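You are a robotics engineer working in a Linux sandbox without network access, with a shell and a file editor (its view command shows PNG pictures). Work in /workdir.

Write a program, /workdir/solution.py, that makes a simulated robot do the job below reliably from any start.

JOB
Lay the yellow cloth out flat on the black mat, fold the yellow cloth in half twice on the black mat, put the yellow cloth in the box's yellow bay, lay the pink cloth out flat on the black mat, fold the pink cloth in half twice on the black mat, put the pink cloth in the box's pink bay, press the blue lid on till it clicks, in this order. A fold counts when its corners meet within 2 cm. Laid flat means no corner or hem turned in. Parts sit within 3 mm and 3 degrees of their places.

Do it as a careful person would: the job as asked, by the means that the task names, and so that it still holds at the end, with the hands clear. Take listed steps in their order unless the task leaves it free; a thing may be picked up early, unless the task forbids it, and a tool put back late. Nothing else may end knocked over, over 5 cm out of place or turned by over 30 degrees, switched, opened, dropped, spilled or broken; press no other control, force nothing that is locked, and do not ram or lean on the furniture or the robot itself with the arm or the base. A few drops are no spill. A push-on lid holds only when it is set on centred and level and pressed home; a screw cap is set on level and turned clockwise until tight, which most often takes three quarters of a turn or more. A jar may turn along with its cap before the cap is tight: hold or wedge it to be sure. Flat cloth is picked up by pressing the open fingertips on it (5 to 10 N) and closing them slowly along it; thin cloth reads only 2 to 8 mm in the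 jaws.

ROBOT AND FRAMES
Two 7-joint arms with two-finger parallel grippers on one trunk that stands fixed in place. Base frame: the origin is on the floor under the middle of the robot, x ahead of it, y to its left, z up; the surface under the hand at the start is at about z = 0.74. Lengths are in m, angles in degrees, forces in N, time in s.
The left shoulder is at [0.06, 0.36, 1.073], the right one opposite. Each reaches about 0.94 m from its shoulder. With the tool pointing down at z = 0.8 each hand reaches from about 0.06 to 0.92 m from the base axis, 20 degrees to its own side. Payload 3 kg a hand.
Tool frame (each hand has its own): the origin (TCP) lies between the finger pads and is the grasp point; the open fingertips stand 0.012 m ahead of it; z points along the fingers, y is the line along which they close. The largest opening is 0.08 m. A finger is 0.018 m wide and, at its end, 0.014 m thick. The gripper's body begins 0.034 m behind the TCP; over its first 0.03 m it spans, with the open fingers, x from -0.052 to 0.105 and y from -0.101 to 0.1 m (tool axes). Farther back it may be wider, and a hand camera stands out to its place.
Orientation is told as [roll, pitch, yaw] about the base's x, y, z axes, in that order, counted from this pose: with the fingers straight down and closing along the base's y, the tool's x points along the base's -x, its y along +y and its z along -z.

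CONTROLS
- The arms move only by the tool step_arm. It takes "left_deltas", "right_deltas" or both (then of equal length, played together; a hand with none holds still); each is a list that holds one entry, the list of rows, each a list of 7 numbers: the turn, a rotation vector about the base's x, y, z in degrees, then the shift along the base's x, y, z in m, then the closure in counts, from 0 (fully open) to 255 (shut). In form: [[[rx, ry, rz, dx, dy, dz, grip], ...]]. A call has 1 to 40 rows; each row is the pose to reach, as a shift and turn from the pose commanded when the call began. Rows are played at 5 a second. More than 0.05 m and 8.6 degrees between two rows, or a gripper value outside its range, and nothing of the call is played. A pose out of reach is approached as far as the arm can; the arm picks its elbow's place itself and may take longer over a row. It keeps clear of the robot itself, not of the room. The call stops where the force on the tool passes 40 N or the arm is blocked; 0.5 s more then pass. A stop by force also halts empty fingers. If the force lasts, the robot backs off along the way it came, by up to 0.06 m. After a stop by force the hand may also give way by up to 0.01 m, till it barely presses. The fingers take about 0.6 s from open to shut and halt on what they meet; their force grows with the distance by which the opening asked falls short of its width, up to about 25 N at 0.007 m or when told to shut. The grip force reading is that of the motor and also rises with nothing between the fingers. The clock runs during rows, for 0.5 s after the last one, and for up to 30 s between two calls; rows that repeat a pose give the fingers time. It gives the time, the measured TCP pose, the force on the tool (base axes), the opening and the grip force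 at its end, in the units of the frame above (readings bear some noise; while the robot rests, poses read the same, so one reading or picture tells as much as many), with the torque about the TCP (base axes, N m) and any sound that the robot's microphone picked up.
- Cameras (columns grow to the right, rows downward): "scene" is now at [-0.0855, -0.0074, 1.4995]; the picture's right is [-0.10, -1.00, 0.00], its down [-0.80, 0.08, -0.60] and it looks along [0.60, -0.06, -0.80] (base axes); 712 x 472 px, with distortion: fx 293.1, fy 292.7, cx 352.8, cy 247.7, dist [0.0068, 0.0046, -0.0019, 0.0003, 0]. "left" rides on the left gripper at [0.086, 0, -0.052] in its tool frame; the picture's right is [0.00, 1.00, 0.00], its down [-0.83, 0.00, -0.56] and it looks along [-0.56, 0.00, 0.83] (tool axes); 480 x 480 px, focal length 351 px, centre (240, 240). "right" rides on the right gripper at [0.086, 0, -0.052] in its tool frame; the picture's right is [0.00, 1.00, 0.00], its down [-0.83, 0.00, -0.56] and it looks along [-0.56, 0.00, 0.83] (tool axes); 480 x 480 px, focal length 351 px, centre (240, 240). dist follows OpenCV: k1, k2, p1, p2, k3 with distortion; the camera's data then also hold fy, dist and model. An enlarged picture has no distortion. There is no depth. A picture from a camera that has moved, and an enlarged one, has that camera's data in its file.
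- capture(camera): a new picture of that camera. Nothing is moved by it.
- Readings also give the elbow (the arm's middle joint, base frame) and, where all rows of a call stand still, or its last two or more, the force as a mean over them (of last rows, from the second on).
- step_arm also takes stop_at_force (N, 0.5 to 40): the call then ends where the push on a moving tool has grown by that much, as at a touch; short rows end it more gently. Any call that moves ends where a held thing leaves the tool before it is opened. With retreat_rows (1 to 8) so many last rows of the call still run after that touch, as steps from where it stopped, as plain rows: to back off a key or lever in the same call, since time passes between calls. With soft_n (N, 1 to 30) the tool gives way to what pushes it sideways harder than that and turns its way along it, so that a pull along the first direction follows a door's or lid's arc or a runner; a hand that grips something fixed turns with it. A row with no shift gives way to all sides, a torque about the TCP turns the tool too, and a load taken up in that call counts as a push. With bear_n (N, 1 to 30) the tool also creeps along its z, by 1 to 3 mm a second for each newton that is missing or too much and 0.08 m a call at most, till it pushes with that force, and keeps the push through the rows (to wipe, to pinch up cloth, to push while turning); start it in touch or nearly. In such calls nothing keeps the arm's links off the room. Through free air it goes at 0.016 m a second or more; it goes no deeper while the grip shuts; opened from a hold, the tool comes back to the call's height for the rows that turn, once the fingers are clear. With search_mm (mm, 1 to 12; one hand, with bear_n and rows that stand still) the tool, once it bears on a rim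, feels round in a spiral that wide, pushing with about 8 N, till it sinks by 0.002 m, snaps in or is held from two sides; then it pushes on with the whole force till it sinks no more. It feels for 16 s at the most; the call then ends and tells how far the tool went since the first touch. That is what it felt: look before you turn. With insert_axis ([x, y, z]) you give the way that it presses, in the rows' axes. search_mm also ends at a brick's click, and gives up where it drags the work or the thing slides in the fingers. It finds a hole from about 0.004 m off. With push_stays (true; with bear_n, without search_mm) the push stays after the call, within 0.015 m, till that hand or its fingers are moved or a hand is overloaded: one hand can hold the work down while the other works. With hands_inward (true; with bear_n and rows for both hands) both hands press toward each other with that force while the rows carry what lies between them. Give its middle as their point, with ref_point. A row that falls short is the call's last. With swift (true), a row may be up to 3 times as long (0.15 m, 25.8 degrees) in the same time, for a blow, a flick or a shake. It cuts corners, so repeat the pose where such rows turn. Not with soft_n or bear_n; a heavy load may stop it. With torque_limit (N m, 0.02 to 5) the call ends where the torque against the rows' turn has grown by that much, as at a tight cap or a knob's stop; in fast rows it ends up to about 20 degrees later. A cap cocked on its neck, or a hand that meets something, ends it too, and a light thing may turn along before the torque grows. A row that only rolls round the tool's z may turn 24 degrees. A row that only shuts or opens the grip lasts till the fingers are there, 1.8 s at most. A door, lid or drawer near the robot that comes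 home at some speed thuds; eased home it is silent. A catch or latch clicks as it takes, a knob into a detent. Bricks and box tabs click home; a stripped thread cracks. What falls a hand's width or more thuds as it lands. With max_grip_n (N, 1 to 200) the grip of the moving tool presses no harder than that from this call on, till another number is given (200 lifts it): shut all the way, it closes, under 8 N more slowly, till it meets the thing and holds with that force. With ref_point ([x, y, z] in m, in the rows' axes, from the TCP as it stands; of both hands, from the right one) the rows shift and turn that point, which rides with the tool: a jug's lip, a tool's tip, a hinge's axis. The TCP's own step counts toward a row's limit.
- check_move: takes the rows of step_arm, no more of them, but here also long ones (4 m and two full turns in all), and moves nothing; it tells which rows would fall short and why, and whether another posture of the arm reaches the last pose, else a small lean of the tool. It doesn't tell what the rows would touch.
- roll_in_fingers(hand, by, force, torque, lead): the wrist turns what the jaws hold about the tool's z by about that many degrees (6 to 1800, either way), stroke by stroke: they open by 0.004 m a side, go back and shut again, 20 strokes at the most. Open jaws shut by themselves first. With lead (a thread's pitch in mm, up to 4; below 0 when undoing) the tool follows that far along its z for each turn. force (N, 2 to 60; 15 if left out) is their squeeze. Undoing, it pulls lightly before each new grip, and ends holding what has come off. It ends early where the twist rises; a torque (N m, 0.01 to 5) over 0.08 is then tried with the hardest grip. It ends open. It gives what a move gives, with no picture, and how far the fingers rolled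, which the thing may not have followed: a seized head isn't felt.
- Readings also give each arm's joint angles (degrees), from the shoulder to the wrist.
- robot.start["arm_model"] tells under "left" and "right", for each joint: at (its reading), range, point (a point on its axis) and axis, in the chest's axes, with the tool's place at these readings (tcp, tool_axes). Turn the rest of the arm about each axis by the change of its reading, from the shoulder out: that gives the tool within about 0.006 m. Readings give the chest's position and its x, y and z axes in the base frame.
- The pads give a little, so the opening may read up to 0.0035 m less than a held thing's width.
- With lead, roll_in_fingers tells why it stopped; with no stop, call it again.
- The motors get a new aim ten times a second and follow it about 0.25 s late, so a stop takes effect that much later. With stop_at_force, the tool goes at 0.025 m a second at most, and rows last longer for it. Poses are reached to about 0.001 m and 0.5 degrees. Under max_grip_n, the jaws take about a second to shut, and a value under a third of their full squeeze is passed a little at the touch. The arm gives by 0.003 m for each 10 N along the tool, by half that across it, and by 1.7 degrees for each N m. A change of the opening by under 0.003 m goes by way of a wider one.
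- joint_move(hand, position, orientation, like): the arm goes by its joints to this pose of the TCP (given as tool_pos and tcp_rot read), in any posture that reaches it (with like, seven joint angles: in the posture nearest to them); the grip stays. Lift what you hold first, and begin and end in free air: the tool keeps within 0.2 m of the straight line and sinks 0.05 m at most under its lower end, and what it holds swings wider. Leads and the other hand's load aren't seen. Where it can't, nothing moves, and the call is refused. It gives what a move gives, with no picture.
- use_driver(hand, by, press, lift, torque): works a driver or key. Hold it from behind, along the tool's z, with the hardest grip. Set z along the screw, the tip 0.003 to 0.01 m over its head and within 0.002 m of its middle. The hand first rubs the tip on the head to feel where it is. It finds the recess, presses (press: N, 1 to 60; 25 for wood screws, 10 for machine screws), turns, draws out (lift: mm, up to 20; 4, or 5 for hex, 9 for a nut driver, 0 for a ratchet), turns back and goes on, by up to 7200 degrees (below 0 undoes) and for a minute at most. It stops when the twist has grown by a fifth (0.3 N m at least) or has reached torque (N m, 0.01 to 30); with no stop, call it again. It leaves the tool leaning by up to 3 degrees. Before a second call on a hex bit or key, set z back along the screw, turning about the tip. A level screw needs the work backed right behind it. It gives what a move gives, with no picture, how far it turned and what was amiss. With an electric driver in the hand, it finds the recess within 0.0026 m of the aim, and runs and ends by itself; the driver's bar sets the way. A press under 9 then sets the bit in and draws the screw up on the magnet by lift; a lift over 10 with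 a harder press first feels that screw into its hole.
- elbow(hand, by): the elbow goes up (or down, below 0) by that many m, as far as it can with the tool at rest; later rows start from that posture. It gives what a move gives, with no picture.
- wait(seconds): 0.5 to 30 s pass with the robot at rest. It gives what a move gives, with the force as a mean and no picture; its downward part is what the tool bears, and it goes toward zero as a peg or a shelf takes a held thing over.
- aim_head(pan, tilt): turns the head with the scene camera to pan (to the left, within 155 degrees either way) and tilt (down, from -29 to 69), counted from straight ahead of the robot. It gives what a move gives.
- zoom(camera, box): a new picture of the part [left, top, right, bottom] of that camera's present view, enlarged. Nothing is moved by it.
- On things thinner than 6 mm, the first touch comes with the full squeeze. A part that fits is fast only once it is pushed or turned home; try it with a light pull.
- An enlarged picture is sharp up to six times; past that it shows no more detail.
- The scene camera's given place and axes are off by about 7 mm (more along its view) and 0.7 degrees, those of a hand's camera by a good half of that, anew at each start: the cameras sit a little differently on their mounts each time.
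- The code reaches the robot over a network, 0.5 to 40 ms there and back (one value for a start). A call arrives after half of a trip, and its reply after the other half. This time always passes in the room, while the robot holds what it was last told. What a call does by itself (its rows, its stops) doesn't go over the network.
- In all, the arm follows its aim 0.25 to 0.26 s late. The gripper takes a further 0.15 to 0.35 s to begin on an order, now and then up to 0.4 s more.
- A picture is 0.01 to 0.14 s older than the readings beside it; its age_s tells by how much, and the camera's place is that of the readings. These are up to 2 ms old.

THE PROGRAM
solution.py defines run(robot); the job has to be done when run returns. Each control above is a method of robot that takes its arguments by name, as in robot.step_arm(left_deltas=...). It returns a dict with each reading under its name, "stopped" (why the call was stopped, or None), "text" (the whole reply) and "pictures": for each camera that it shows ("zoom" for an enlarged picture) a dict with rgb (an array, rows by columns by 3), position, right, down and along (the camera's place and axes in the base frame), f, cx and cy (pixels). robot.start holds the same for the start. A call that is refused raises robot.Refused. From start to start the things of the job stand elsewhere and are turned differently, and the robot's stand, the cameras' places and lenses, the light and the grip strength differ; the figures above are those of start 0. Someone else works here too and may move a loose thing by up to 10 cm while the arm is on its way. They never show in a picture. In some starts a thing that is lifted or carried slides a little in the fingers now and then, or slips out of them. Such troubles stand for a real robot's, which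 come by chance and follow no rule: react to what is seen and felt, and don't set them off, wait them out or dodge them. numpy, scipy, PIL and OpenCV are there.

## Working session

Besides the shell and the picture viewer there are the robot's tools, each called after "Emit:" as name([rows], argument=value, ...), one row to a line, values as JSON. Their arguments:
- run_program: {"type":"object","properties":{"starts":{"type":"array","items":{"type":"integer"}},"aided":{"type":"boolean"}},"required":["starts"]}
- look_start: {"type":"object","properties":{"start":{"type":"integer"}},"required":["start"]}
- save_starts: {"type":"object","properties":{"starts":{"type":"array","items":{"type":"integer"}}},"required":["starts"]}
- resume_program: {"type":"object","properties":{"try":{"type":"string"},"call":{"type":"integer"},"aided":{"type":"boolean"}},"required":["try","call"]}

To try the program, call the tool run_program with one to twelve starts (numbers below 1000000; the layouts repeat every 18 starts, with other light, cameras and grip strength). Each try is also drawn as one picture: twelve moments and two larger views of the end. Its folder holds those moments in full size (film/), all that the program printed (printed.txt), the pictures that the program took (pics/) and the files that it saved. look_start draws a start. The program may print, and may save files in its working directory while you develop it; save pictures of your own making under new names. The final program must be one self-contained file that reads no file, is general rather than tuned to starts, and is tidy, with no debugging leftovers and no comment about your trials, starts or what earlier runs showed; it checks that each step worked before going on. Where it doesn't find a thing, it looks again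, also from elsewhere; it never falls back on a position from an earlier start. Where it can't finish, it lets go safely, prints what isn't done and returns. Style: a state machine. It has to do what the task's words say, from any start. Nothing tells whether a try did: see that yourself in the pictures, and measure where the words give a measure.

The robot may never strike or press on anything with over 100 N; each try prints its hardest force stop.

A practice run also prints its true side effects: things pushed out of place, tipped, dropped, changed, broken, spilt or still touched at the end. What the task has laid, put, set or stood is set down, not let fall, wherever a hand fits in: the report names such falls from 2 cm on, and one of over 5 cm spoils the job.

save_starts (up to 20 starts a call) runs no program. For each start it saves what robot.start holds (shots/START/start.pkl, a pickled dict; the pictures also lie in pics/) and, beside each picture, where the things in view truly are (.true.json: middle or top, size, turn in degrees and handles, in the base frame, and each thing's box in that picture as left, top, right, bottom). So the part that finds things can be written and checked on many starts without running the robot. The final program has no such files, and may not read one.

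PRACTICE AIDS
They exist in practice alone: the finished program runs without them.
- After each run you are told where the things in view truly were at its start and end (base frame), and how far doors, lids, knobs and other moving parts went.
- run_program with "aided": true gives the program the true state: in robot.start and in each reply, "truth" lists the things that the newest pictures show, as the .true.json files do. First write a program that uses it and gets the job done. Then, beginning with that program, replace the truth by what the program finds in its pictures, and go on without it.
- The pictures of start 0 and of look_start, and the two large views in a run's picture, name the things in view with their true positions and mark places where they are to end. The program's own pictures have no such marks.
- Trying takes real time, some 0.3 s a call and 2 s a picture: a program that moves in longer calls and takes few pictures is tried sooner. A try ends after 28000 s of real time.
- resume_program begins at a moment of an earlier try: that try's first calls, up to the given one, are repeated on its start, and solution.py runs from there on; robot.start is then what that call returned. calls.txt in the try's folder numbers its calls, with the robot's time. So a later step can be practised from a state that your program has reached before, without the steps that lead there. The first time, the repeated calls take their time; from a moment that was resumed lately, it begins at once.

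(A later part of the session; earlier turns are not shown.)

View /workdir/dev/m1.png

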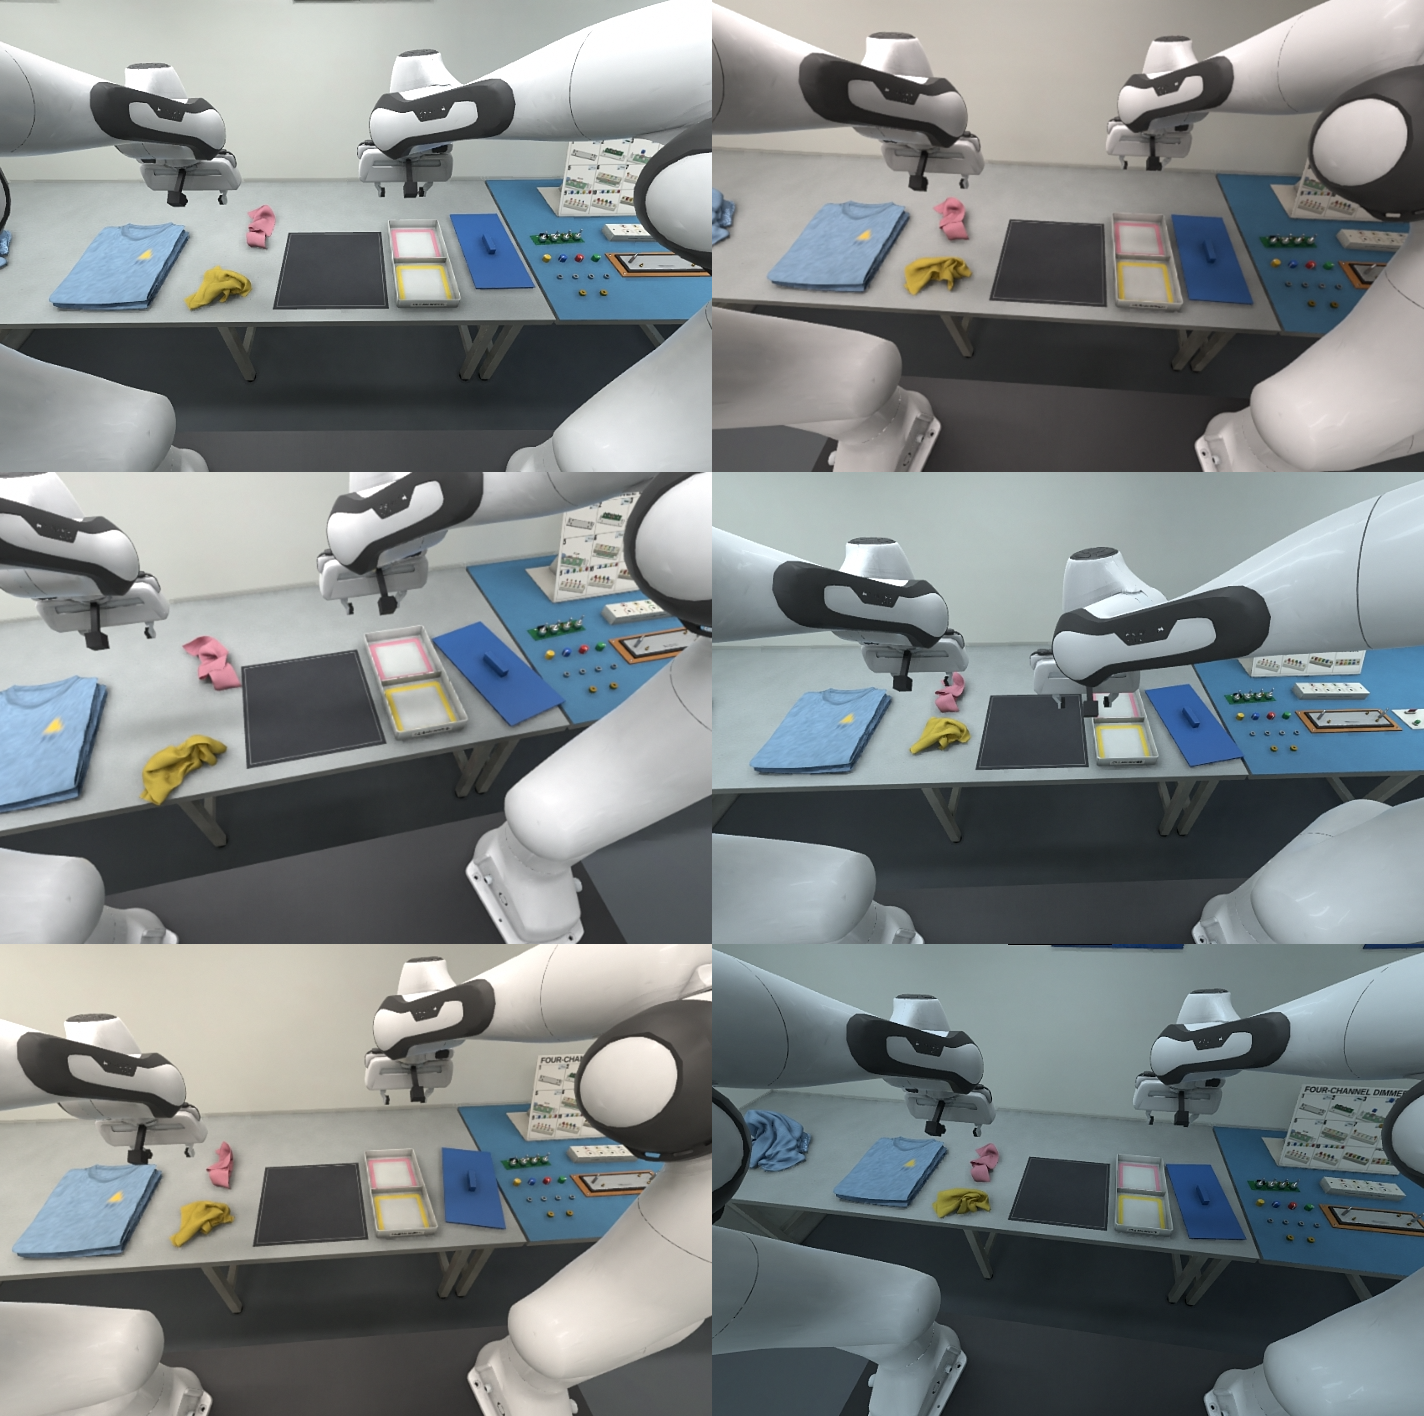

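```bash
mkdir -p /workdir/dev && cd /workdir/dev && cat > xlib.py <<'EOF'
import math, time, pickle
import numpy as np, cv2
from scipy.spatial.transform import Rotation as Rot

DOWN = np.diag([-1.0, 1.0, -1.0])
def ori(roll=0, pitch=0, yaw=0):
    return Rot.from_euler('xyz', [roll, pitch, yaw], degrees=True).as_matrix() @ DOWN
def rpy(R):
    return Rot.from_matrix(R @ DOWN.T).as_euler('xyz', degrees=True)

class Bot:
    def __init__(s, robot):
        s.r = robot; s.last = robot.start; s.n = 0
        s.grip = {h: (0 if robot.start[h + '_grip_width'] > 0.07 else 255) for h in ('left', 'right')}
    def pos(s, h): return np.array(s.last[h + '_tool_pos'], float)
    def rot(s, h): return ori(*s.last[h + '_tcp_rot'])
    def force(s, h): return np.array(s.last[h + '_contact_force'], float)
    def width(s, h): return s.last[h + '_grip_width']
    def note(s, tag=''):
        l = s.last
        print(tag, 't=%.1f' % l['time_s'], *['%s p=%s r=%s F=%s w=%.4f g=%s' % (h[0], l[h+'_tool_pos'], l[h+'_tcp_rot'], l[h+'_contact_force'], l[h+'_grip_width'], l[h+'_grip_force']) for h in ('left','right')], 'STOP:%s' % l['stopped'] if l['stopped'] else '', flush=True)
    def rows(s, h, path, grips=None):
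        p0, R0 = s.pos(h), s.rot(h)
        out = []
        for i, (p, R) in enumerate(path):
            rv = Rot.from_matrix(R @ R0.T).as_rotvec(degrees=True)
            g = s.grip[h] if grips is None else grips[i]
            out.append([*map(float, rv), *map(float, np.array(p) - p0), int(g)])
        return out
    def play(s, paths, **kw):
        n = len(next(iter(paths.values())))
        for a in range(0, n, 40):
            args = {h + '_deltas': [s.rows(h, P[a:a + 40])] for h, P in paths.items()}
            s.last = s.r.step_arm(**args, **kw)
            if s.last['stopped']: break
        return s.last
    def move(s, goals, step=0.04, turn=8.0, hold=0, **kw):
        n = 1; parts = {}
        for h, (p, R) in goals.items():
            p0, R0 = s.pos(h), s.rot(h)
            p = p0 if p is None else np.array(p, float); R = R0 if R is None else R
            rv = Rot.from_matrix(R @ R0.T).as_rotvec()
            n = max(n, math.ceil(np.linalg.norm(p - p0) / step), math.ceil(np.degrees(np.linalg.norm(rv)) / turn))
            parts[h] = (p0, p, R0, rv)
        ts = list(np.arange(1, n + 1) / n) + [1.0] * hold
        return s.play({h: [(p0 + (p - p0) * t, Rot.from_rotvec(rv * t).as_matrix() @ R0) for t in ts] for h, (p0, p, R0, rv) in parts.items()}, **kw)
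    def set_grip(s, gs, n=1, **kw):
        args = {}
        for h, g in gs.items():
            g0 = s.grip[h]
            args[h + '_deltas'] = [[[0, 0, 0, 0, 0, 0, int(round(g0 + (g - g0) * (i + 1) / n))] for i in range(n)]]
            s.grip[h] = g
        s.last = s.r.step_arm(**args, **kw)
        return s.last
    def snap(s, cam, box=None):
        r = s.r.capture(camera=cam) if box is None else s.r.zoom(camera=cam, box=[float(b) for b in box])
        s.truth = r.get('truth'); s.reply = r
        return r['pictures'][cam if box is None else 'zoom']

def project(pic, P):
    d = np.atleast_2d(P) - pic['position']
    x, y, z = d @ pic['right'], d @ pic['down'], d @ pic['along']
    x, y = x / z, y / z
    if 'dist' in pic:
        k1, k2, p1, p2, k3 = pic['dist']; r2 = x * x + y * y; k = 1 + k1 * r2 + k2 * r2 ** 2 + k3 * r2 ** 3
        x, y = x * k + 2 * p1 * x * y + p2 * (r2 + 2 * x * x), y * k + p1 * (r2 + 2 * y * y) + 2 * p2 * x * y
    return np.stack([pic['f'] * x + pic['cx'], pic.get('fy', pic['f']) * y + pic['cy']], 1)
def thing(truth, name):
    ts = truth['things'] if isinstance(truth, dict) else truth
    for t in ts:
        if t['name'] == name: return t
EOF
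cat > e1.py <<'EOF'
def run(robot):
    b = Bot(robot); T0 = time.time()
    print(type(robot.start['truth']), robot.start['truth'])
    tr = robot.start['truth']
    y = thing(tr, 'yellow cloth'); mat = np.array(thing(tr, 'black mat')['top'])
    c = np.array(y['centre'])
    sc = robot.start['pictures']['scene']
    u = project(sc, c)[0]
    p = b.snap('scene', [u[0]-60, u[1]-40, u[0]+60, u[1]+40]); print(p['rgb'].shape, b.reply.keys(), b.reply['text'])
    b.move({'left': (c + [0, 0, 0.18], ori())}); b.note('above'); print(b.last.keys(), list(b.last['pictures'].keys()), time.time() - T0)
    print(b.last['text'])
    b.snap('left')
    k = np.array(y['corners'][1]); k[2] = 0.80
    b.move({'left': (k + [-0.005, -0.005, 0], ori(yaw=0))}); b.note('above corner')
    b.snap('left')
    b.move({'left': ([k[0]-0.005, k[1]-0.005, 0.74], None)}, step=0.01, stop_at_force=4); b.note('touch'); print(b.last['text'])
    b.set_grip({'left': 255}, n=8); b.note('shut')
    b.snap('left')
    b.move({'left': (b.pos('left') + [0, 0, 0.45], None)}); b.note('lift')
    b.move({'left': ([mat[0], mat[1] + 0.1, 1.2], None), 'right': ([mat[0], -0.35, 1.0], None)}); b.note('lift')
    b.snap('scene'); print(thing(b.truth, 'yellow cloth'))
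    robot.wait(seconds=2)
    b.snap('scene'); print(thing(b.truth, 'yellow cloth'))
    print(time.time() - T0)
EOF
cat xlib.py e1.py > ../solution.py
```

```text
(no output)
```

Emit:
run_program(starts=[1], aided=true)

```text
start 1: the program ran to its end; ended at 21 s after 13 calls; force stops 0; side effects: none; picture: runs/003_start1/film.png
truly, at the start (base frame, m): yellow cloth middle [0.449, 0.402, 0.761]; black mat top [0.545, 0.07, 0.742], turned -90.0 degrees; box's yellow bay top [0.467, -0.205, 0.744], turned -90.0 degrees; pink cloth middle [0.72, 0.404, 0.755]; box's pink bay top [0.642, -0.205, 0.744], turned -90.0 degrees; blue lid middle [0.555, -0.412, 0.757], turned -93.0 degrees; grey wipe box middle [0.555, -0.205, 0.76], turned -90.0 degrees; folded work t-shirt middle [0.575, 0.728, 0.769], turned -89.0 degrees; folded work t-shirt middle [0.571, 0.718, 0.749], turned -91.0 degrees
truly, at the end (base frame, m): yellow cloth middle [0.448, 0.404, 0.761]; black mat top [0.545, 0.07, 0.742], turned -90.0 degrees; box's yellow bay top [0.467, -0.205, 0.744], turned -90.0 degrees; pink cloth middle [0.72, 0.404, 0.755]; box's pink bay top [0.642, -0.205, 0.744], turned -90.0 degrees; blue lid middle [0.555, -0.412, 0.757], turned -93.0 degrees; grey wipe box middle [0.555, -0.205, 0.76], turned -90.0 degrees; yellow knob middle [0.565, -0.615, 0.749], turned -160.0 degrees; ring nut middle [0.49, -0.625, 0.744], turned -90.0 degrees; blue knob middle [0.565, -0.667, 0.749], turned -110.0 degrees; ring nut middle [0.49, -0.672, 0.744], turned -90.0 degrees; thumb nut middle [0.425, -0.66, 0.746], turned -90.0 degrees; dimmer board middle [0.665, -0.695, 0.764], turned -86.0 degrees; red knob middle [0.565, -0.719, 0.749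], turned -50.0 degrees
est axes: [[1.0, 0.0, -0.0001], [0.0, 1.0, 0.0001], [0.0001, -0.0001, 1.0]]
head pan, tilt: [4.6, 50.1]
above corner t=2.9 l p=[0.4131, 0.5138, 0.7993] r=[-0.2, 0.1, -0.1] F=[0.3, 0.1, 1.3] w=0.0802 g=0.1 r p=[0.5249, -0.1122, 0.9964] r=[0.0, 0.0, 0.0] F=[-1.2, 0.0, 1.3] w=0.0801 g=0.1 
touch t=5.4 l p=[0.4142, 0.5111, 0.7628] r=[-0.2, -0.1, 0.0] F=[1.2, -0.3, 2.0] w=0.0802 g=0.0 r p=[0.5247, -0.1122, 0.9965] r=[0.0, 0.0, 0.0] F=[0.5, -0.3, 0.4] w=0.0801 g=0.0 STOP:stopped in row 5 (left hand): the force on the tool changed by as much as was asked; the commanded pose now lies on the row's line, as far along as the tool got
time_s: 5.4
left_tool_pos: [0.4142, 0.5111, 0.7628]
left_tcp_rot: [-0.2, -0.1, 0.0]
left_contact_force: [1.2, -0.3, 2.0]
left_moment: [-0.05, -0.03, -0.04]
left_grip_width: 0.0802
left_grip_force: 0.0
left_joint angles: [-17.4, 19.1, -2.9, 155.6, 12.4, 5.4, -32.5]
left_elbow: [0.2349, 0.4176, 1.3449]
right_tool_pos: [0.5247, -0.1122, 0.9965]
right_tcp_rot: [0.0, 0.0, 0.0]
right_contact_force: [0.5, -0.3, 0.4]
right_moment: [0.04, -0.01, 0.0]
right_grip_width: 0.0801
right_grip_force: 0.0
right_joint angles: [23.6, 1.6, 4.4, 128.3, -0.2, 50.1, 28.2]
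right_elbow: [0.1382, -0.3181, 1.3866]
left joints allow a turn about the tool's z of: [230.0, -190.0]
chest position: [-0.0, -0.0001, 1.0729]
chest axes: [[1.0, 0.0, 0.0002], [0.0, 1.0, 0.0002], [-0.0002, -0.0002, 1.0]]
head pan, tilt: [4.6, 50.2]
stopped in row 5 (left hand): the force on the tool changed by as much as was asked; the commanded pose now lies on the row's line, as far along as the tool got
shut t=13.3 l p=[0.4139, 0.5116, 0.7616] r=[-0.1, 0.4, 0.1] F=[-0.8, 1.0, 0.9] w=0.0002 g=0.1 r p=[0.5249, -0.1121, 0.9965] r=[0.0, 0.0, 0.0] F=[0.7, 0.8, -0.2] w=0.0801 g=0.0 
lift t=16.2 l p=[0.4139, 0.5117, 1.2111] r=[0.0, 0.3, 0.1] F=[-0.2, 0.9, 0.0] w=0.0002 g=0.1 r p=[0.5251, -0.1119, 0.9964] r=[0.0, 0.0, 0.0] F=[-0.6, 0.7, -0.1] w=0.0801 g=0.1 
lift t=18.7 l p=[0.545, 0.1683, 1.2009] r=[0.1, 0.5, 0.2] F=[0.0, 0.6, 0.1] w=0.0002 g=0.1 r p=[0.5462, -0.3504, 0.9999] r=[0.1, 0.0, 0.0] F=[-0.5, 0.1, 0.6] w=0.0801 g=0.0 
{'name': 'yellow cloth', 'centre': [0.448, 0.404, 0.761], 'corners': [[0.536, 0.409, 0.741], [0.454, 0.527, 0.746], [0.399, 0.325, 0.754], [0.415, 0.306, 0.741]], 'top_z': 0.794}
{'name': 'yellow cloth', 'centre': [0.448, 0.404, 0.761], 'corners': [[0.536, 0.409, 0.741], [0.454, 0.527, 0.746], [0.399, 0.325, 0.754], [0.415, 0.306, 0.741]], 'top_z': 0.794}
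36.22449612617493
```

```bash
cd /workdir/runs/003_start1; ls . pics film; cat calls.txt; head -c 5000 printed.txt | cut -c1-600
```

```text
.:
calls.txt
film
film.png
pics
printed.txt
solution.py

film:
00_0s.png
01_5s.png
02_5s.png
03_13s.png
04_13s.png
05_19s.png
06_19s.png
07_19s.png
08_19s.png
09_21s.png
10_21s.png
11_21s.png

pics:
000_left.json
000_left.png
000_right.json
000_right.png
000_scene.json
000_scene.png
001_zoom.json
001_zoom.png
003_left.json
003_left.png
005_left.json
005_left.png
010_left.json
010_left.png
014_scene.json
014_scene.png
016_scene.json
016_scene.png
1 0.1 s zoom
2 1.4 s step_arm
3 1.4 s capture
4 2.9 s step_arm
5 2.9 s capture
6 5.4 s step_arm
7 13.3 s step_arm
8 13.3 s capture
9 16.2 s step_arm
10 18.7 s step_arm
11 18.7 s capture
12 21.2 s wait
13 21.2 s capture
<class 'list'> [{'name': 'yellow cloth', 'centre': [0.449, 0.402, 0.761], 'corners': [[0.51, 0.466, 0.742], [0.418, 0.517, 0.748], [0.415, 0.306, 0.741], [0.449, 0.322, 0.773]], 'top_z': 0.795}, {'name': 'black mat', 'top': [0.545, 0.07, 0.742], 'size': [0.33, 0.33], 'yaw': -90.0}, {'name': "box's yellow bay", 'top': [0.467, -0.205, 0.744], 'size': [0.168, 0.167], 'yaw': -90.0}, {'name': 'pink cloth', 'centre': [0.72, 0.404, 0.755], 'corners': [[0.833, 0.382, 0.761], [0.822, 0.479, 0.769], [0.637, 0.425, 0.752], [0.622, 0.364, 0.741]], 'top_z': 0.783}, {'name': "box's pink bay", 'top': [0.642,
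(475, 712, 3) dict_keys(['stopped', 'text', '5.93 times; it has an f, cx and cy of its own', 'truth', 'pictures']) 5.93 times; it has an f, cx and cy of its own
above t=1.4 l p=[0.4482, 0.4026, 0.9413] r=[0.0, -0.2, 0.0] F=[-0.7, -0.6, 0.2] w=0.0802 g=0.0 r p=[0.5251, -0.1122, 0.9964] r=[0.0, 0.0, 0.0] F=[-0.5, 0.0, -0.1] w=0.0801 g=0.1 
dict_keys(['stopped', 'text', 'time_s', 'left_tool_pos', 'left_tcp_rot', 'left_contact_force', 'left_moment', 'left_grip_width', 'left_grip_force', 'left_joint angles', 'left_elbow', 'right_tool_pos', 'right_tcp_rot', 'right_contact_force', 'right_moment', 'right_grip_width', 'right_grip_force', 'right_joint angles', 'right_elbow', "left joints allow a turn about the tool's z of", 'chest position', 'chest axes', 'head pan, tilt', 'truth', 'pictures']) [] 2.1183316707611084
time_s: 1.4
left_tool_pos: [0.4482, 0.4026, 0.9413]
left_tcp_rot: [0.0, -0.2, 0.0]
left_contact_force: [-0.7, -0.6, 0.2]
left_moment: [0.01, 0.01, 0.02]
left_grip_width: 0.0802
left_grip_force: 0.0
left_joint angles: [-3.8, -14.6, -2.6, 156.5, -1.0, 37.9, -5.6]
left_elbow: [0.0617, 0.3616, 1.3991]
right_tool_pos: [0.5251, -0.1122, 0.9964]
right_tcp_rot: [0.0, 0.0, 0.0]
right_contact_force: [-0.5, 0.0, -0.1]
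right_moment: [0.0, 0.02, -0.03]
right_grip_width: 0.0801
right_grip_force: 0.1
right_joint angles: [23.6, 1.6, 4.4, 128.3, -0.2, 50.1, 28.2]
right_elbow: [0.1382, -0.3181, 1.3866]
left joints allow a turn about the tool's z of: [240.0, -130.0]
chest position: [0.0003, 0.0, 1.0729]
chest axes: [[1.0, 0.0, -0.0001], [0.0, 1.0, 0.0001], [0.0001, -0.0001, 1.0]]
head pan, tilt: [4.6, 50.1]
above corner t=2.9 l p=[0.4131, 0.5138, 0.7993] r=[-0.2, 0.1, -0.1] F=[0.3, 0.1, 1.3] w=0.0802 g=0.1 r p=[0.5249, -0.1122, 0.9964] r=[0.0, 0.0, 0.0] F=[-1.2, 0.0, 1.3] w=0.0801 g=0.1 
touch t=5.4 l p=[0.4142, 0.5111, 0.7628] r=[-0.2, -0.1, 0.0] F=[1.2, -0.3, 2.0] w=0.0802 g=0.0 r p=[0.5247, -0.1122, 0.9965] r=[0.0, 0.0, 0.0] F=[0.5, -0.3, 0.4] w=0.0801 g=0.0 STOP:stopped in row 5 (left hand): the force on the tool changed by as much as was asked; the commanded pose now lies on the row's line, as far along as the tool got
time_s: 5.4
left_tool_pos: [0.4142, 0.5111, 0.7628]
left_tcp_rot: [-0.2, -0.1, 0.0]
left_contact_force: [1.2, -0.3, 2.0]
left_moment: [-0.05, -0.03, -0.04]
left_grip_width: 0.0802
left_grip_force: 0.0
left_joint angles: [-17.4, 19.1, -2.9, 155.6, 12.4, 5.4, -32.5]
left_elbow: [0.2349, 0.4176, 1.3449]
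right_tool_pos: [0.5247, -0.1122, 0.9965]
right_tcp_rot: [0.0, 0.0, 0.0]
right_contact_force: [0.5, -0.3, 0.4]
right_moment: [0.04, -0.01, 0.0]
right_grip_width: 0.0801
right_grip_force: 0.0
right_joint angles: [23.6, 1.6, 4.4, 128.3, -0.2, 50.1, 28.2]
right_elbow: [0.1382, -0.3181, 1.3866]
left joints allow a turn about the tool's z of: [230.0, -190.0]
chest position: [-0.0, -0.0001, 1.0729]
chest axes: [[1.0, 0.0, 0.0002], [0.0, 1.0, 0.0002], [-0.0002, -0.0002, 1.0]]
head pan, tilt: [4.6, 50.2]
stopped in row 5 (left hand): the force on the tool changed by as much as was asked; the commanded pose now lies on the row's line, as far along as the tool got
shut t=13.3 l p=[0.4139, 0.5116, 0.7616] r=[-0.1, 0.4, 0.1] F=[-0.8, 1.0, 0.9] w=0.0002 g=0.1 r p=[0.5249, -0.1121, 0.9965] r=[0.0, 0.0, 0.0] F=[0.7, 0.8, -0.2] w=0.0801 g=0.0 
lift t=16.2 l p=[0.4139, 0.5117, 1.2111] r=[0.0, 0.3, 0.1] F=[-0.2, 0.9, 0.0] w=0.0002 g=0.1 r p=[0.5251, -0.1119, 0.9964] r=[0.0, 0.0, 0.0] F=[-0.6, 0.7, -0.1] w=0.0801 g=0.1 
lift t=18.7 l p=[0.545, 0.1683, 1.2009] r=[0.1, 0.5, 0.2] F=[0.0, 0.6, 0.1] w=0.0002 g=0.1 r p=[0.5462, -0.3504, 0.9999] r=[0.1, 0.0, 0.0] F=[-0.5, 0.1, 0.6] w=0.0801 g=0.0 
{'name': 'yellow cloth', 'centre': [0.448, 0.404, 0.761], 'corners': [[0.536, 0.409, 0.741], [0.454, 0.527, 0.746], [0.399
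```

View /workdir/runs/003_start1/film.png

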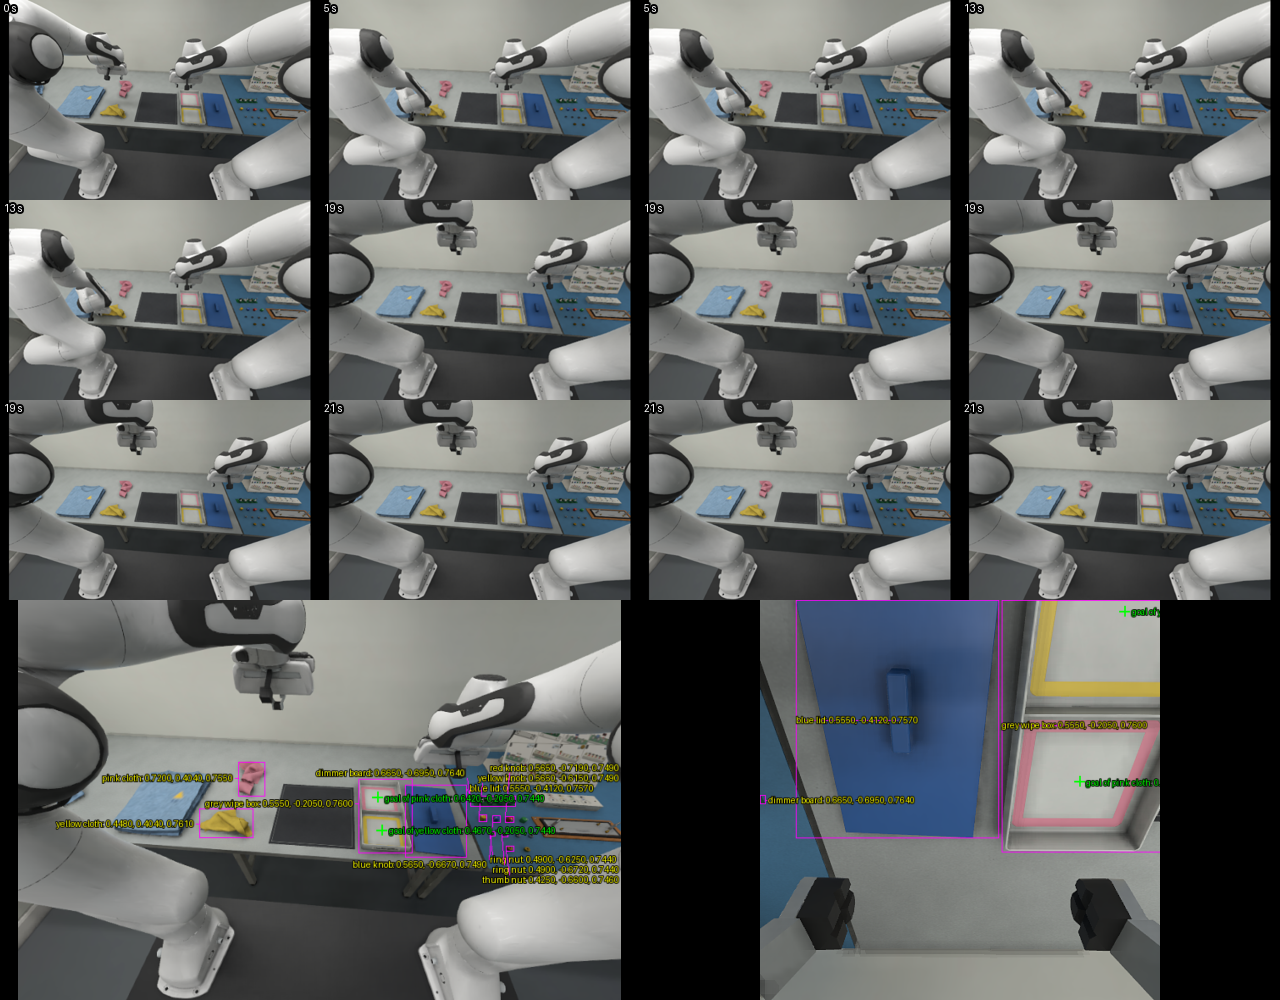

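```bash
cd /workdir; cat > dev/mont.py <<'EOF'
import sys, cv2, numpy as np, glob, os
def mont(files, out, cols=3, h=480, label=True):
    ims = []
    for f in files:
        im = cv2.imread(f) if isinstance(f, str) else f
        im = cv2.resize(im, (int(im.shape[1] * h / im.shape[0]), h), interpolation=cv2.INTER_AREA)
        if label and isinstance(f, str): cv2.putText(im, os.path.basename(f)[:-4], (4, 16), 0, 0.5, (0, 255, 0), 1)
        ims.append(im)
    rows = [np.hstack(ims[i:i + cols]) for i in range(0, len(ims), cols)]
    W = max(r.shape[1] for r in rows)
    cv2.imwrite(out, np.vstack([np.pad(r, ((0, 0), (0, W - r.shape[1]), (0, 0))) for r in rows]))
if __name__ == '__main__':
    mont(sys.argv[3:], '/workdir/dev/m.png', int(sys.argv[1]), int(sys.argv[2]))
EOF
cd runs/003_start1/pics; python3 /workdir/dev/mont.py 2 480 001_zoom.png 003_left.png 005_left.png 010_left.png
```

```text
(no output)
```

View /workdir/dev/m.png

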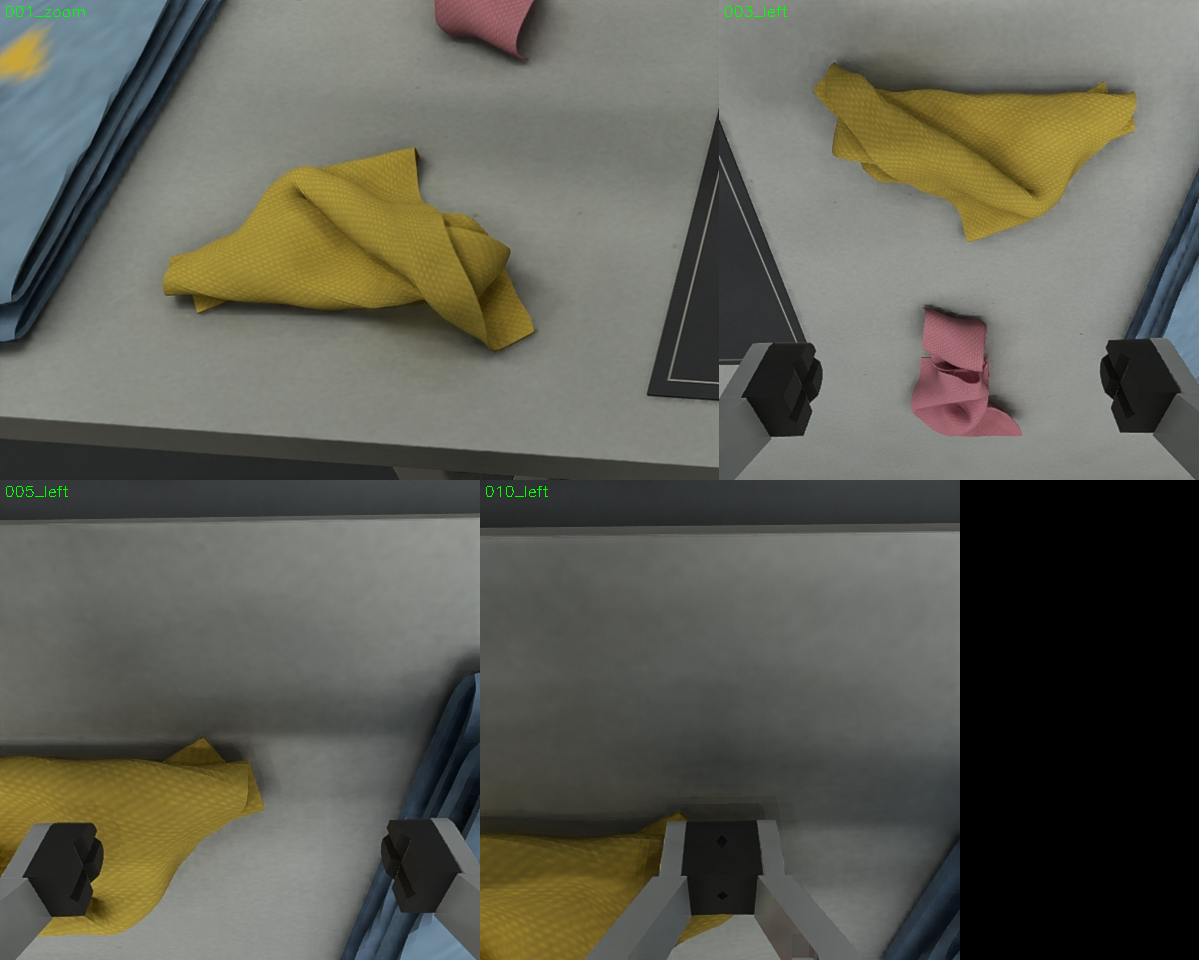

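```bash
cd /workdir/dev && cat > e2.py <<'EOF'
def zoom_at(b, cam, P, half):
    sc = b.sc
    u = project(sc, P)[0]; d = (np.array(P) - sc['position']) @ sc['along']; r = half * sc['f'] / d
    return b.snap(cam, [u[0]-r*1.5, u[1]-r, u[0]+r*1.5, u[1]+r])
def run(robot):
    b = Bot(robot); T0 = time.time()
    tr = robot.start['truth']; b.sc = robot.start['pictures']['scene']
    mat = np.array(thing(tr, 'black mat')['top'])
    name = 'yellow cloth' if mat[0] < 0.55 else 'pink cloth'
    y = thing(tr, name)
    c = np.array(y['centre']); yaw = 90 if name[0] == 'y' else 0
    b.move({'left': (c + [0, 0, 0.07], ori(yaw=-yaw)), 'right': ([0.45, -0.3, 1.05], None)}); b.note('above')
    b.move({'left': ([c[0], c[1], 0.755], None)}, step=0.01, stop_at_force=10); b.note('touch')
    b.set_grip({'left': 255}, n=1); b.note('shut')
    b.snap('left')
    b.move({'left': (b.pos('left') + [0, 0, 0.35], None)}); b.note('lift')
    b.move({'left': ([0.55, 0.1, 1.15], ori())}, hold=5); b.note('lift')
    zoom_at(b, 'scene', [0.55, 0.1, 1.0], 0.22); print(thing(b.truth, name))
    R = ori(roll=90, yaw=0)
    print(R)
    b.move({'right': ([0.55, -0.2, 0.93], ori(roll=80) @ Rot.from_euler('z', 90, degrees=True).as_matrix())}); b.note('side')
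    b.snap('right'); print(thing(b.truth, name))
    b.snap('scene')
    print(time.time() - T0)
EOF
cat xlib.py e2.py > ../solution.py
```

```text
(no output)
```

Emit:
run_program(starts=[1,2,3,4], aided=true)

```text
start 1: the program ran to its end; ended at 20 s after 10 calls; force stops 0; side effects: wipe yellow is still touched; picture: runs/004_start1/film.png
truly, at the start (base frame, m): yellow cloth middle [0.449, 0.402, 0.761]; black mat top [0.545, 0.07, 0.742], turned -90.0 degrees; box's yellow bay top [0.467, -0.205, 0.744], turned -90.0 degrees; pink cloth middle [0.72, 0.404, 0.755]; box's pink bay top [0.642, -0.205, 0.744], turned -90.0 degrees; blue lid middle [0.555, -0.412, 0.757], turned -93.0 degrees; grey wipe box middle [0.555, -0.205, 0.76], turned -90.0 degrees; folded work t-shirt middle [0.575, 0.728, 0.769], turned -89.0 degrees; folded work t-shirt middle [0.571, 0.718, 0.749], turned -91.0 degrees
truly, at the end (base frame, m): yellow cloth middle [0.555, 0.102, 1.132]; black mat top [0.545, 0.07, 0.742], turned -90.0 degrees; box's yellow bay top [0.467, -0.205, 0.744], turned -90.0 degrees; pink cloth middle [0.72, 0.404, 0.755]; box's pink bay top [0.642, -0.205, 0.744], turned -90.0 degrees; blue lid middle [0.555, -0.412, 0.757], turned -93.0 degrees; grey wipe box middle [0.555, -0.205, 0.76], turned -90.0 degrees
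above t=3.0 l p=[0.4485, 0.4022, 0.8307] r=[-0.1, 0.1, -90.2] F=[-0.8, -0.4, 0.1] w=0.0802 g=0.0 r p=[0.4499, -0.2982, 1.0489] r=[0.1, -0.1, 0.0] F=[-0.1, 0.3, -0.9] w=0.0801 g=0.0 
touch t=6.5 l p=[0.449, 0.4028, 0.7544] r=[-0.1, 0.1, -90.0] F=[0.3, 0.2, 2.4] w=0.0802 g=0.1 r p=[0.4502, -0.2987, 1.0492] r=[0.0, 0.0, 0.0] F=[-1.3, 0.0, 1.3] w=0.0801 g=0.1 
shut t=10.2 l p=[0.4488, 0.4026, 0.7545] r=[0.1, 0.0, -90.0] F=[-0.7, -0.3, 2.3] w=0.0056 g=41.0 r p=[0.4502, -0.2987, 1.0491] r=[0.0, 0.0, 0.0] F=[0.4, 0.2, 0.1] w=0.0801 g=0.0 
lift t=12.6 l p=[0.4495, 0.4007, 1.1076] r=[0.1, 0.0, -89.9] F=[1.2, 0.2, -1.4] w=0.0056 g=41.1 r p=[0.4504, -0.2986, 1.0491] r=[0.0, 0.0, 0.0] F=[-0.2, 0.7, 0.7] w=0.0801 g=0.1 
lift t=16.5 l p=[0.551, 0.1002, 1.1485] r=[-0.3, -0.1, 0.0] F=[-0.5, 0.0, -0.5] w=0.0051 g=40.8 r p=[0.4503, -0.2984, 1.0491] r=[0.0, 0.0, 0.0] F=[-0.5, -0.5, 0.8] w=0.0801 g=0.1 
{'name': 'yellow cloth', 'centre': [0.556, 0.102, 1.132], 'corners': [[0.618, 0.128, 1.088], [0.508, 0.145, 1.094], [0.484, 0.068, 1.077], [0.62, 0.06, 1.081]], 'top_z': 1.182}
[[-1.00000000e+00  0.00000000e+00  0.00000000e+00]
 [ 0.00000000e+00  2.22044605e-16  1.00000000e+00]
 [ 0.00000000e+00  1.00000000e+00 -2.22044605e-16]]
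side t=20.0 l p=[0.5509, 0.1002, 1.1486] r=[-0.3, -0.1, -0.1] F=[0.0, -0.9, 0.4] w=0.0051 g=41.1 r p=[0.5499, -0.2029, 0.9308] r=[-0.1, 80.1, -90.4] F=[-0.4, 0.1, 0.2] w=0.0801 g=0.1 
{'name': 'yellow cloth', 'centre': [0.555, 0.102, 1.132], 'corners': [[0.618, 0.128, 1.088], [0.508, 0.146, 1.094], [0.483, 0.069, 1.077], [0.621, 0.06, 1.081]], 'top_z': 1.182}
73.28679394721985

start 2: the program ran to its end; ended at 20 s after 10 calls; force stops 0; side effects: wipe yellow is still touched; picture: runs/004_start2/film.png
truly, at the start (base frame, m): yellow cloth middle [0.376, 0.338, 0.764]; black mat top [0.495, 0.02, 0.742], turned -90.0 degrees; box's yellow bay top [0.417, -0.255, 0.744], turned -90.0 degrees; pink cloth middle [0.701, 0.33, 0.76]; box's pink bay top [0.592, -0.255, 0.744], turned -90.0 degrees; blue lid middle [0.597, -0.468, 0.757], turned -94.0 degrees; grey wipe box middle [0.505, -0.255, 0.76], turned -90.0 degrees
truly, at the end (base frame, m): yellow cloth middle [0.56, 0.096, 1.139]; black mat top [0.495, 0.02, 0.742], turned -90.0 degrees; box's yellow bay top [0.417, -0.255, 0.744], turned -90.0 degrees; pink cloth middle [0.701, 0.33, 0.76]; box's pink bay top [0.592, -0.255, 0.744], turned -90.0 degrees; blue lid middle [0.597, -0.468, 0.757], turned -94.0 degrees; grey wipe box middle [0.505, -0.255, 0.76], turned -90.0 degrees
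above t=3.0 l p=[0.3761, 0.3375, 0.8346] r=[0.3, -0.1, -90.3] F=[-0.4, -0.8, -0.3] w=0.0798 g=0.1 r p=[0.4497, -0.2998, 1.0494] r=[0.1, 0.0, 0.0] F=[-0.4, 0.2, 0.0] w=0.0799 g=0.1 
touch t=7.1 l p=[0.3766, 0.3397, 0.7541] r=[0.2, -0.1, -90.0] F=[-0.9, 0.9, 0.5] w=0.0798 g=0.0 r p=[0.4499, -0.2995, 1.0497] r=[0.0, 0.0, 0.0] F=[0.0, 0.5, -0.1] w=0.0799 g=0.0 STOP:stopped in row 8 (left hand): the force on the tool changed by as much as was asked; the commanded pose now lies on the row's line, as far along as the tool got
shut t=10.1 l p=[0.3768, 0.3394, 0.7539] r=[0.0, 0.0, -90.2] F=[-0.5, -0.9, 3.8] w=0.0045 g=31.6 r p=[0.4499, -0.2994, 1.0497] r=[0.0, 0.0, 0.0] F=[-0.4, -0.2, -0.1] w=0.0799 g=0.0 
lift t=12.4 l p=[0.3738, 0.3388, 1.1027] r=[-0.1, 0.0, -90.1] F=[0.0, -0.2, -0.5] w=0.0044 g=30.9 r p=[0.4501, -0.2993, 1.0496] r=[0.0, 0.0, 0.0] F=[0.5, 0.6, -0.9] w=0.0799 g=0.0 
lift t=16.3 l p=[0.5512, 0.0994, 1.1508] r=[0.3, -0.2, -0.1] F=[0.0, 0.0, 0.3] w=0.0044 g=30.7 r p=[0.45, -0.2995, 1.0497] r=[0.0, 0.0, 0.0] F=[-0.6, 0.6, -0.6] w=0.0799 g=0.0 
{'name': 'yellow cloth', 'centre': [0.56, 0.096, 1.138], 'corners': [[0.647, 0.087, 1.07], [0.601, 0.126, 1.158], [0.496, 0.115, 1.125], [0.514, 0.039, 1.101]], 'top_z': 1.186}
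[[-1.00000000e+00  0.00000000e+00  0.00000000e+00]
 [ 0.00000000e+00  2.22044605e-16  1.00000000e+00]
 [ 0.00000000e+00  1.00000000e+00 -2.22044605e-16]]
side t=19.9 l p=[0.5513, 0.0997, 1.1512] r=[0.3, -0.2, -0.1] F=[0.1, 0.6, 0.2] w=0.0044 g=30.9 r p=[0.5504, -0.2001, 0.9297] r=[-0.4, 80.1, -90.4] F=[0.0, 0.5, 0.7] w=0.0799 g=0.0 
{'name': 'yellow cloth', 'centre': [0.56, 0.096, 1.139], 'corners': [[0.646, 0.086, 1.07], [0.601, 0.126, 1.158], [0.495, 0.116, 1.125], [0.514, 0.04, 1.102]], 'top_z': 1.187}
65.74034333229065

start 3: the program ran to its end; ended at 17 s after 10 calls; force stops 0; side effects: wipe pink is still touched; picture: runs/004_start3/film.png
truly, at the start (base frame, m): yellow cloth middle [0.513, 0.248, 0.76]; black mat top [0.595, -0.03, 0.742], turned -90.0 degrees; box's yellow bay top [0.517, -0.305, 0.744], turned -90.0 degrees; pink cloth middle [0.773, 0.309, 0.759]; box's pink bay top [0.692, -0.305, 0.744], turned -90.0 degrees; blue lid middle [0.615, -0.546, 0.757], turned -101.0 degrees; grey wipe box middle [0.605, -0.305, 0.76], turned -90.0 degrees; folded work t-shirt middle [0.625, 0.628, 0.769], turned -89.0 degrees; folded work t-shirt middle [0.621, 0.618, 0.749], turned -91.0 degrees
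truly, at the end (base frame, m): yellow cloth middle [0.513, 0.248, 0.76]; black mat top [0.595, -0.03, 0.742], turned -90.0 degrees; box's yellow bay top [0.517, -0.305, 0.744], turned -90.0 degrees; pink cloth middle [0.542, 0.097, 1.118]; box's pink bay top [0.692, -0.305, 0.744], turned -90.0 degrees; blue lid middle [0.615, -0.546, 0.757], turned -101.0 degrees; grey wipe box middle [0.605, -0.305, 0.76], turned -90.0 degrees
above t=2.0 l p=[0.7719, 0.3083, 0.8285] r=[0.0, 0.2, 0.0] F=[0.4, -0.5, -0.3] w=0.0802 g=0.2 r p=[0.45, -0.2996, 1.051] r=[0.1, -0.2, 0.0] F=[-0.3, 0.2, 0.5] w=0.0801 g=0.0 
touch t=5.5 l p=[0.7743, 0.3095, 0.7558] r=[0.0, 0.0, 0.0] F=[0.0, 0.4, -0.2] w=0.0802 g=0.0 r p=[0.4505, -0.2993, 1.0508] r=[0.0, 0.0, 0.0] F=[-0.2, 0.1, -0.3] w=0.0801 g=0.1 
shut t=7.8 l p=[0.7741, 0.31, 0.7559] r=[0.0, -0.1, 0.0] F=[0.0, -0.6, 1.5] w=0.0043 g=25.2 r p=[0.4504, -0.2992, 1.0508] r=[0.0, 0.0, 0.0] F=[0.1, 0.6, 0.0] w=0.0801 g=0.0 
lift t=10.1 l p=[0.7756, 0.31, 1.1048] r=[0.1, 0.1, 0.0] F=[0.5, 0.4, -1.4] w=0.0043 g=24.8 r p=[0.4506, -0.2991, 1.0508] r=[0.0, 0.0, 0.0] F=[0.8, 0.0, 0.1] w=0.0801 g=0.1 
lift t=13.2 l p=[0.5489, 0.1009, 1.1522] r=[0.0, 0.0, 0.0] F=[-0.3, 0.0, 0.3] w=0.0043 g=24.9 r p=[0.4506, -0.2991, 1.0508] r=[0.0, 0.0, 0.0] F=[0.1, -0.9, -0.2] w=0.0801 g=0.1 
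{'name': 'pink cloth', 'centre': [0.541, 0.096, 1.118], 'corners': [[0.581, 0.077, 1.062], [0.6, 0.136, 1.057], [0.492, 0.136, 1.058], [0.506, 0.044, 1.102]], 'top_z': 1.185}
[[-1.00000000e+00  0.00000000e+00  0.00000000e+00]
 [ 0.00000000e+00  2.22044605e-16  1.00000000e+00]
 [ 0.00000000e+00  1.00000000e+00 -2.22044605e-16]]
side t=16.8 l p=[0.5488, 0.101, 1.1523] r=[0.0, -0.1, 0.0] F=[-0.1, -0.8, 0.7] w=0.0043 g=24.8 r p=[0.5512, -0.2008, 0.9304] r=[-1.0, 80.0, -91.1] F=[-0.5, 0.5, -0.2] w=0.0801 g=0.1 
{'name': 'pink cloth', 'centre': [0.542, 0.097, 1.118], 'corners': [[0.604, 0.137, 1.059], [0.493, 0.14, 1.06], [0.506, 0.045, 1.102], [0.584, 0.079, 1.062]], 'top_z': 1.186}
51.922680616378784

start 4: the program ran to its end; ended at 19 s after 10 calls; force stops 0; side effects: wipe pink is still touched; picture: runs/004_start4/film.png
truly, at the start (base frame, m): yellow cloth middle [0.571, 0.36, 0.76]; black mat top [0.645, 0.07, 0.742], turned -90.0 degrees; box's yellow bay top [0.567, -0.205, 0.744], turned -90.0 degrees; pink cloth middle [0.795, 0.372, 0.757]; box's pink bay top [0.742, -0.205, 0.744], turned -90.0 degrees; blue lid middle [0.743, -0.412, 0.757], turned -85.0 degrees; grey wipe box middle [0.655, -0.205, 0.76], turned -90.0 degrees
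truly, at the end (base frame, m): yellow cloth middle [0.571, 0.36, 0.76]; black mat top [0.645, 0.07, 0.742], turned -90.0 degrees; box's yellow bay top [0.567, -0.205, 0.744], turned -90.0 degrees; pink cloth middle [0.546, 0.093, 1.131]; box's pink bay top [0.742, -0.205, 0.744], turned -90.0 degrees; blue lid middle [0.743, -0.412, 0.757], turned -85.0 degrees; grey wipe box middle [0.655, -0.205, 0.76], turned -90.0 degrees
above t=2.2 l p=[0.7931, 0.373, 0.8284] r=[0.0, 0.2, -0.1] F=[0.6, 0.5, 0.9] w=0.0800 g=0.0 r p=[0.4495, -0.2991, 1.0479] r=[0.1, -0.1, 0.0] F=[-0.8, -0.5, 0.0] w=0.0801 g=0.1 
touch t=5.7 l p=[0.7972, 0.3707, 0.7537] r=[0.0, 0.0, 0.0] F=[0.0, 0.2, -0.5] w=0.0800 g=0.0 r p=[0.4496, -0.2988, 1.0477] r=[0.0, 0.0, 0.0] F=[0.1, -0.2, 0.3] w=0.0801 g=0.1 
shut t=9.5 l p=[0.7971, 0.3705, 0.7547] r=[0.0, 0.0, 0.0] F=[-0.9, -0.4, 2.4] w=0.0063 g=16.3 r p=[0.4496, -0.2987, 1.0477] r=[0.0, 0.0, 0.0] F=[0.0, 0.2, -0.1] w=0.0801 g=0.0 
lift t=11.8 l p=[0.7977, 0.3719, 1.1028] r=[0.0, 0.0, 0.0] F=[0.6, -0.7, -1.7] w=0.0063 g=16.2 r p=[0.4499, -0.2986, 1.0476] r=[0.0, 0.0, 0.0] F=[-0.1, 0.4, 0.1] w=0.0801 g=0.0 
lift t=15.4 l p=[0.5507, 0.0968, 1.1506] r=[0.0, 0.0, 0.0] F=[-0.6, 0.6, 0.3] w=0.0063 g=15.8 r p=[0.4497, -0.2988, 1.0476] r=[0.0, 0.0, 0.0] F=[-0.1, 0.0, 0.3] w=0.0801 g=0.0 
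{'name': 'pink cloth', 'centre': [0.547, 0.094, 1.131], 'corners': [[0.628, 0.073, 1.133], [0.641, 0.129, 1.112], [0.474, 0.107, 1.099], [0.5, 0.049, 1.076]], 'top_z': 1.184}
[[-1.00000000e+00  0.00000000e+00  0.00000000e+00]
 [ 0.00000000e+00  2.22044605e-16  1.00000000e+00]
 [ 0.00000000e+00  1.00000000e+00 -2.22044605e-16]]
side t=18.9 l p=[0.5505, 0.0967, 1.1506] r=[0.0, 0.0, 0.0] F=[-0.1, 0.3, 0.2] w=0.0063 g=16.1 r p=[0.5506, -0.202, 0.9323] r=[-1.0, 80.0, -90.8] F=[0.2, 0.6, 0.2] w=0.0801 g=0.1 
{'name': 'pink cloth', 'centre': [0.546, 0.093, 1.131], 'corners': [[0.628, 0.073, 1.133], [0.641, 0.129, 1.112], [0.473, 0.107, 1.099], [0.495, 0.046, 1.077]], 'top_z': 1.184}
56.544492959976196
```

```bash
cd /workdir/runs; ls
```

```text
002_start1
003_start1
004_start1
004_start2
004_start3
004_start4
```

```bash
cd /workdir/runs; python3 /workdir/dev/mont.py 4 330 004_start{1,2}/pics/0{0[1-9],1}*{zoom,right}.png 004_start{3,4}/pics/0{0[1-9],1}*{zoom,right}.png 2>&1 | tail -1;  ls 004_start1/pics/*.png; python3 /workdir/dev/mont.py 4 330 $(for i in 1 2 3 4; do ls 004_start$i/pics/*zoom.png; ls 004_start$i/pics/*right.png | tail -1; done)
```

```text
AttributeError: 'NoneType' object has no attribute 'shape'
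004_start1/pics/000_left.png
004_start1/pics/000_right.png
004_start1/pics/000_scene.png
004_start1/pics/005_left.png
004_start1/pics/009_zoom.png
004_start1/pics/012_right.png
004_start1/pics/013_scene.png
```

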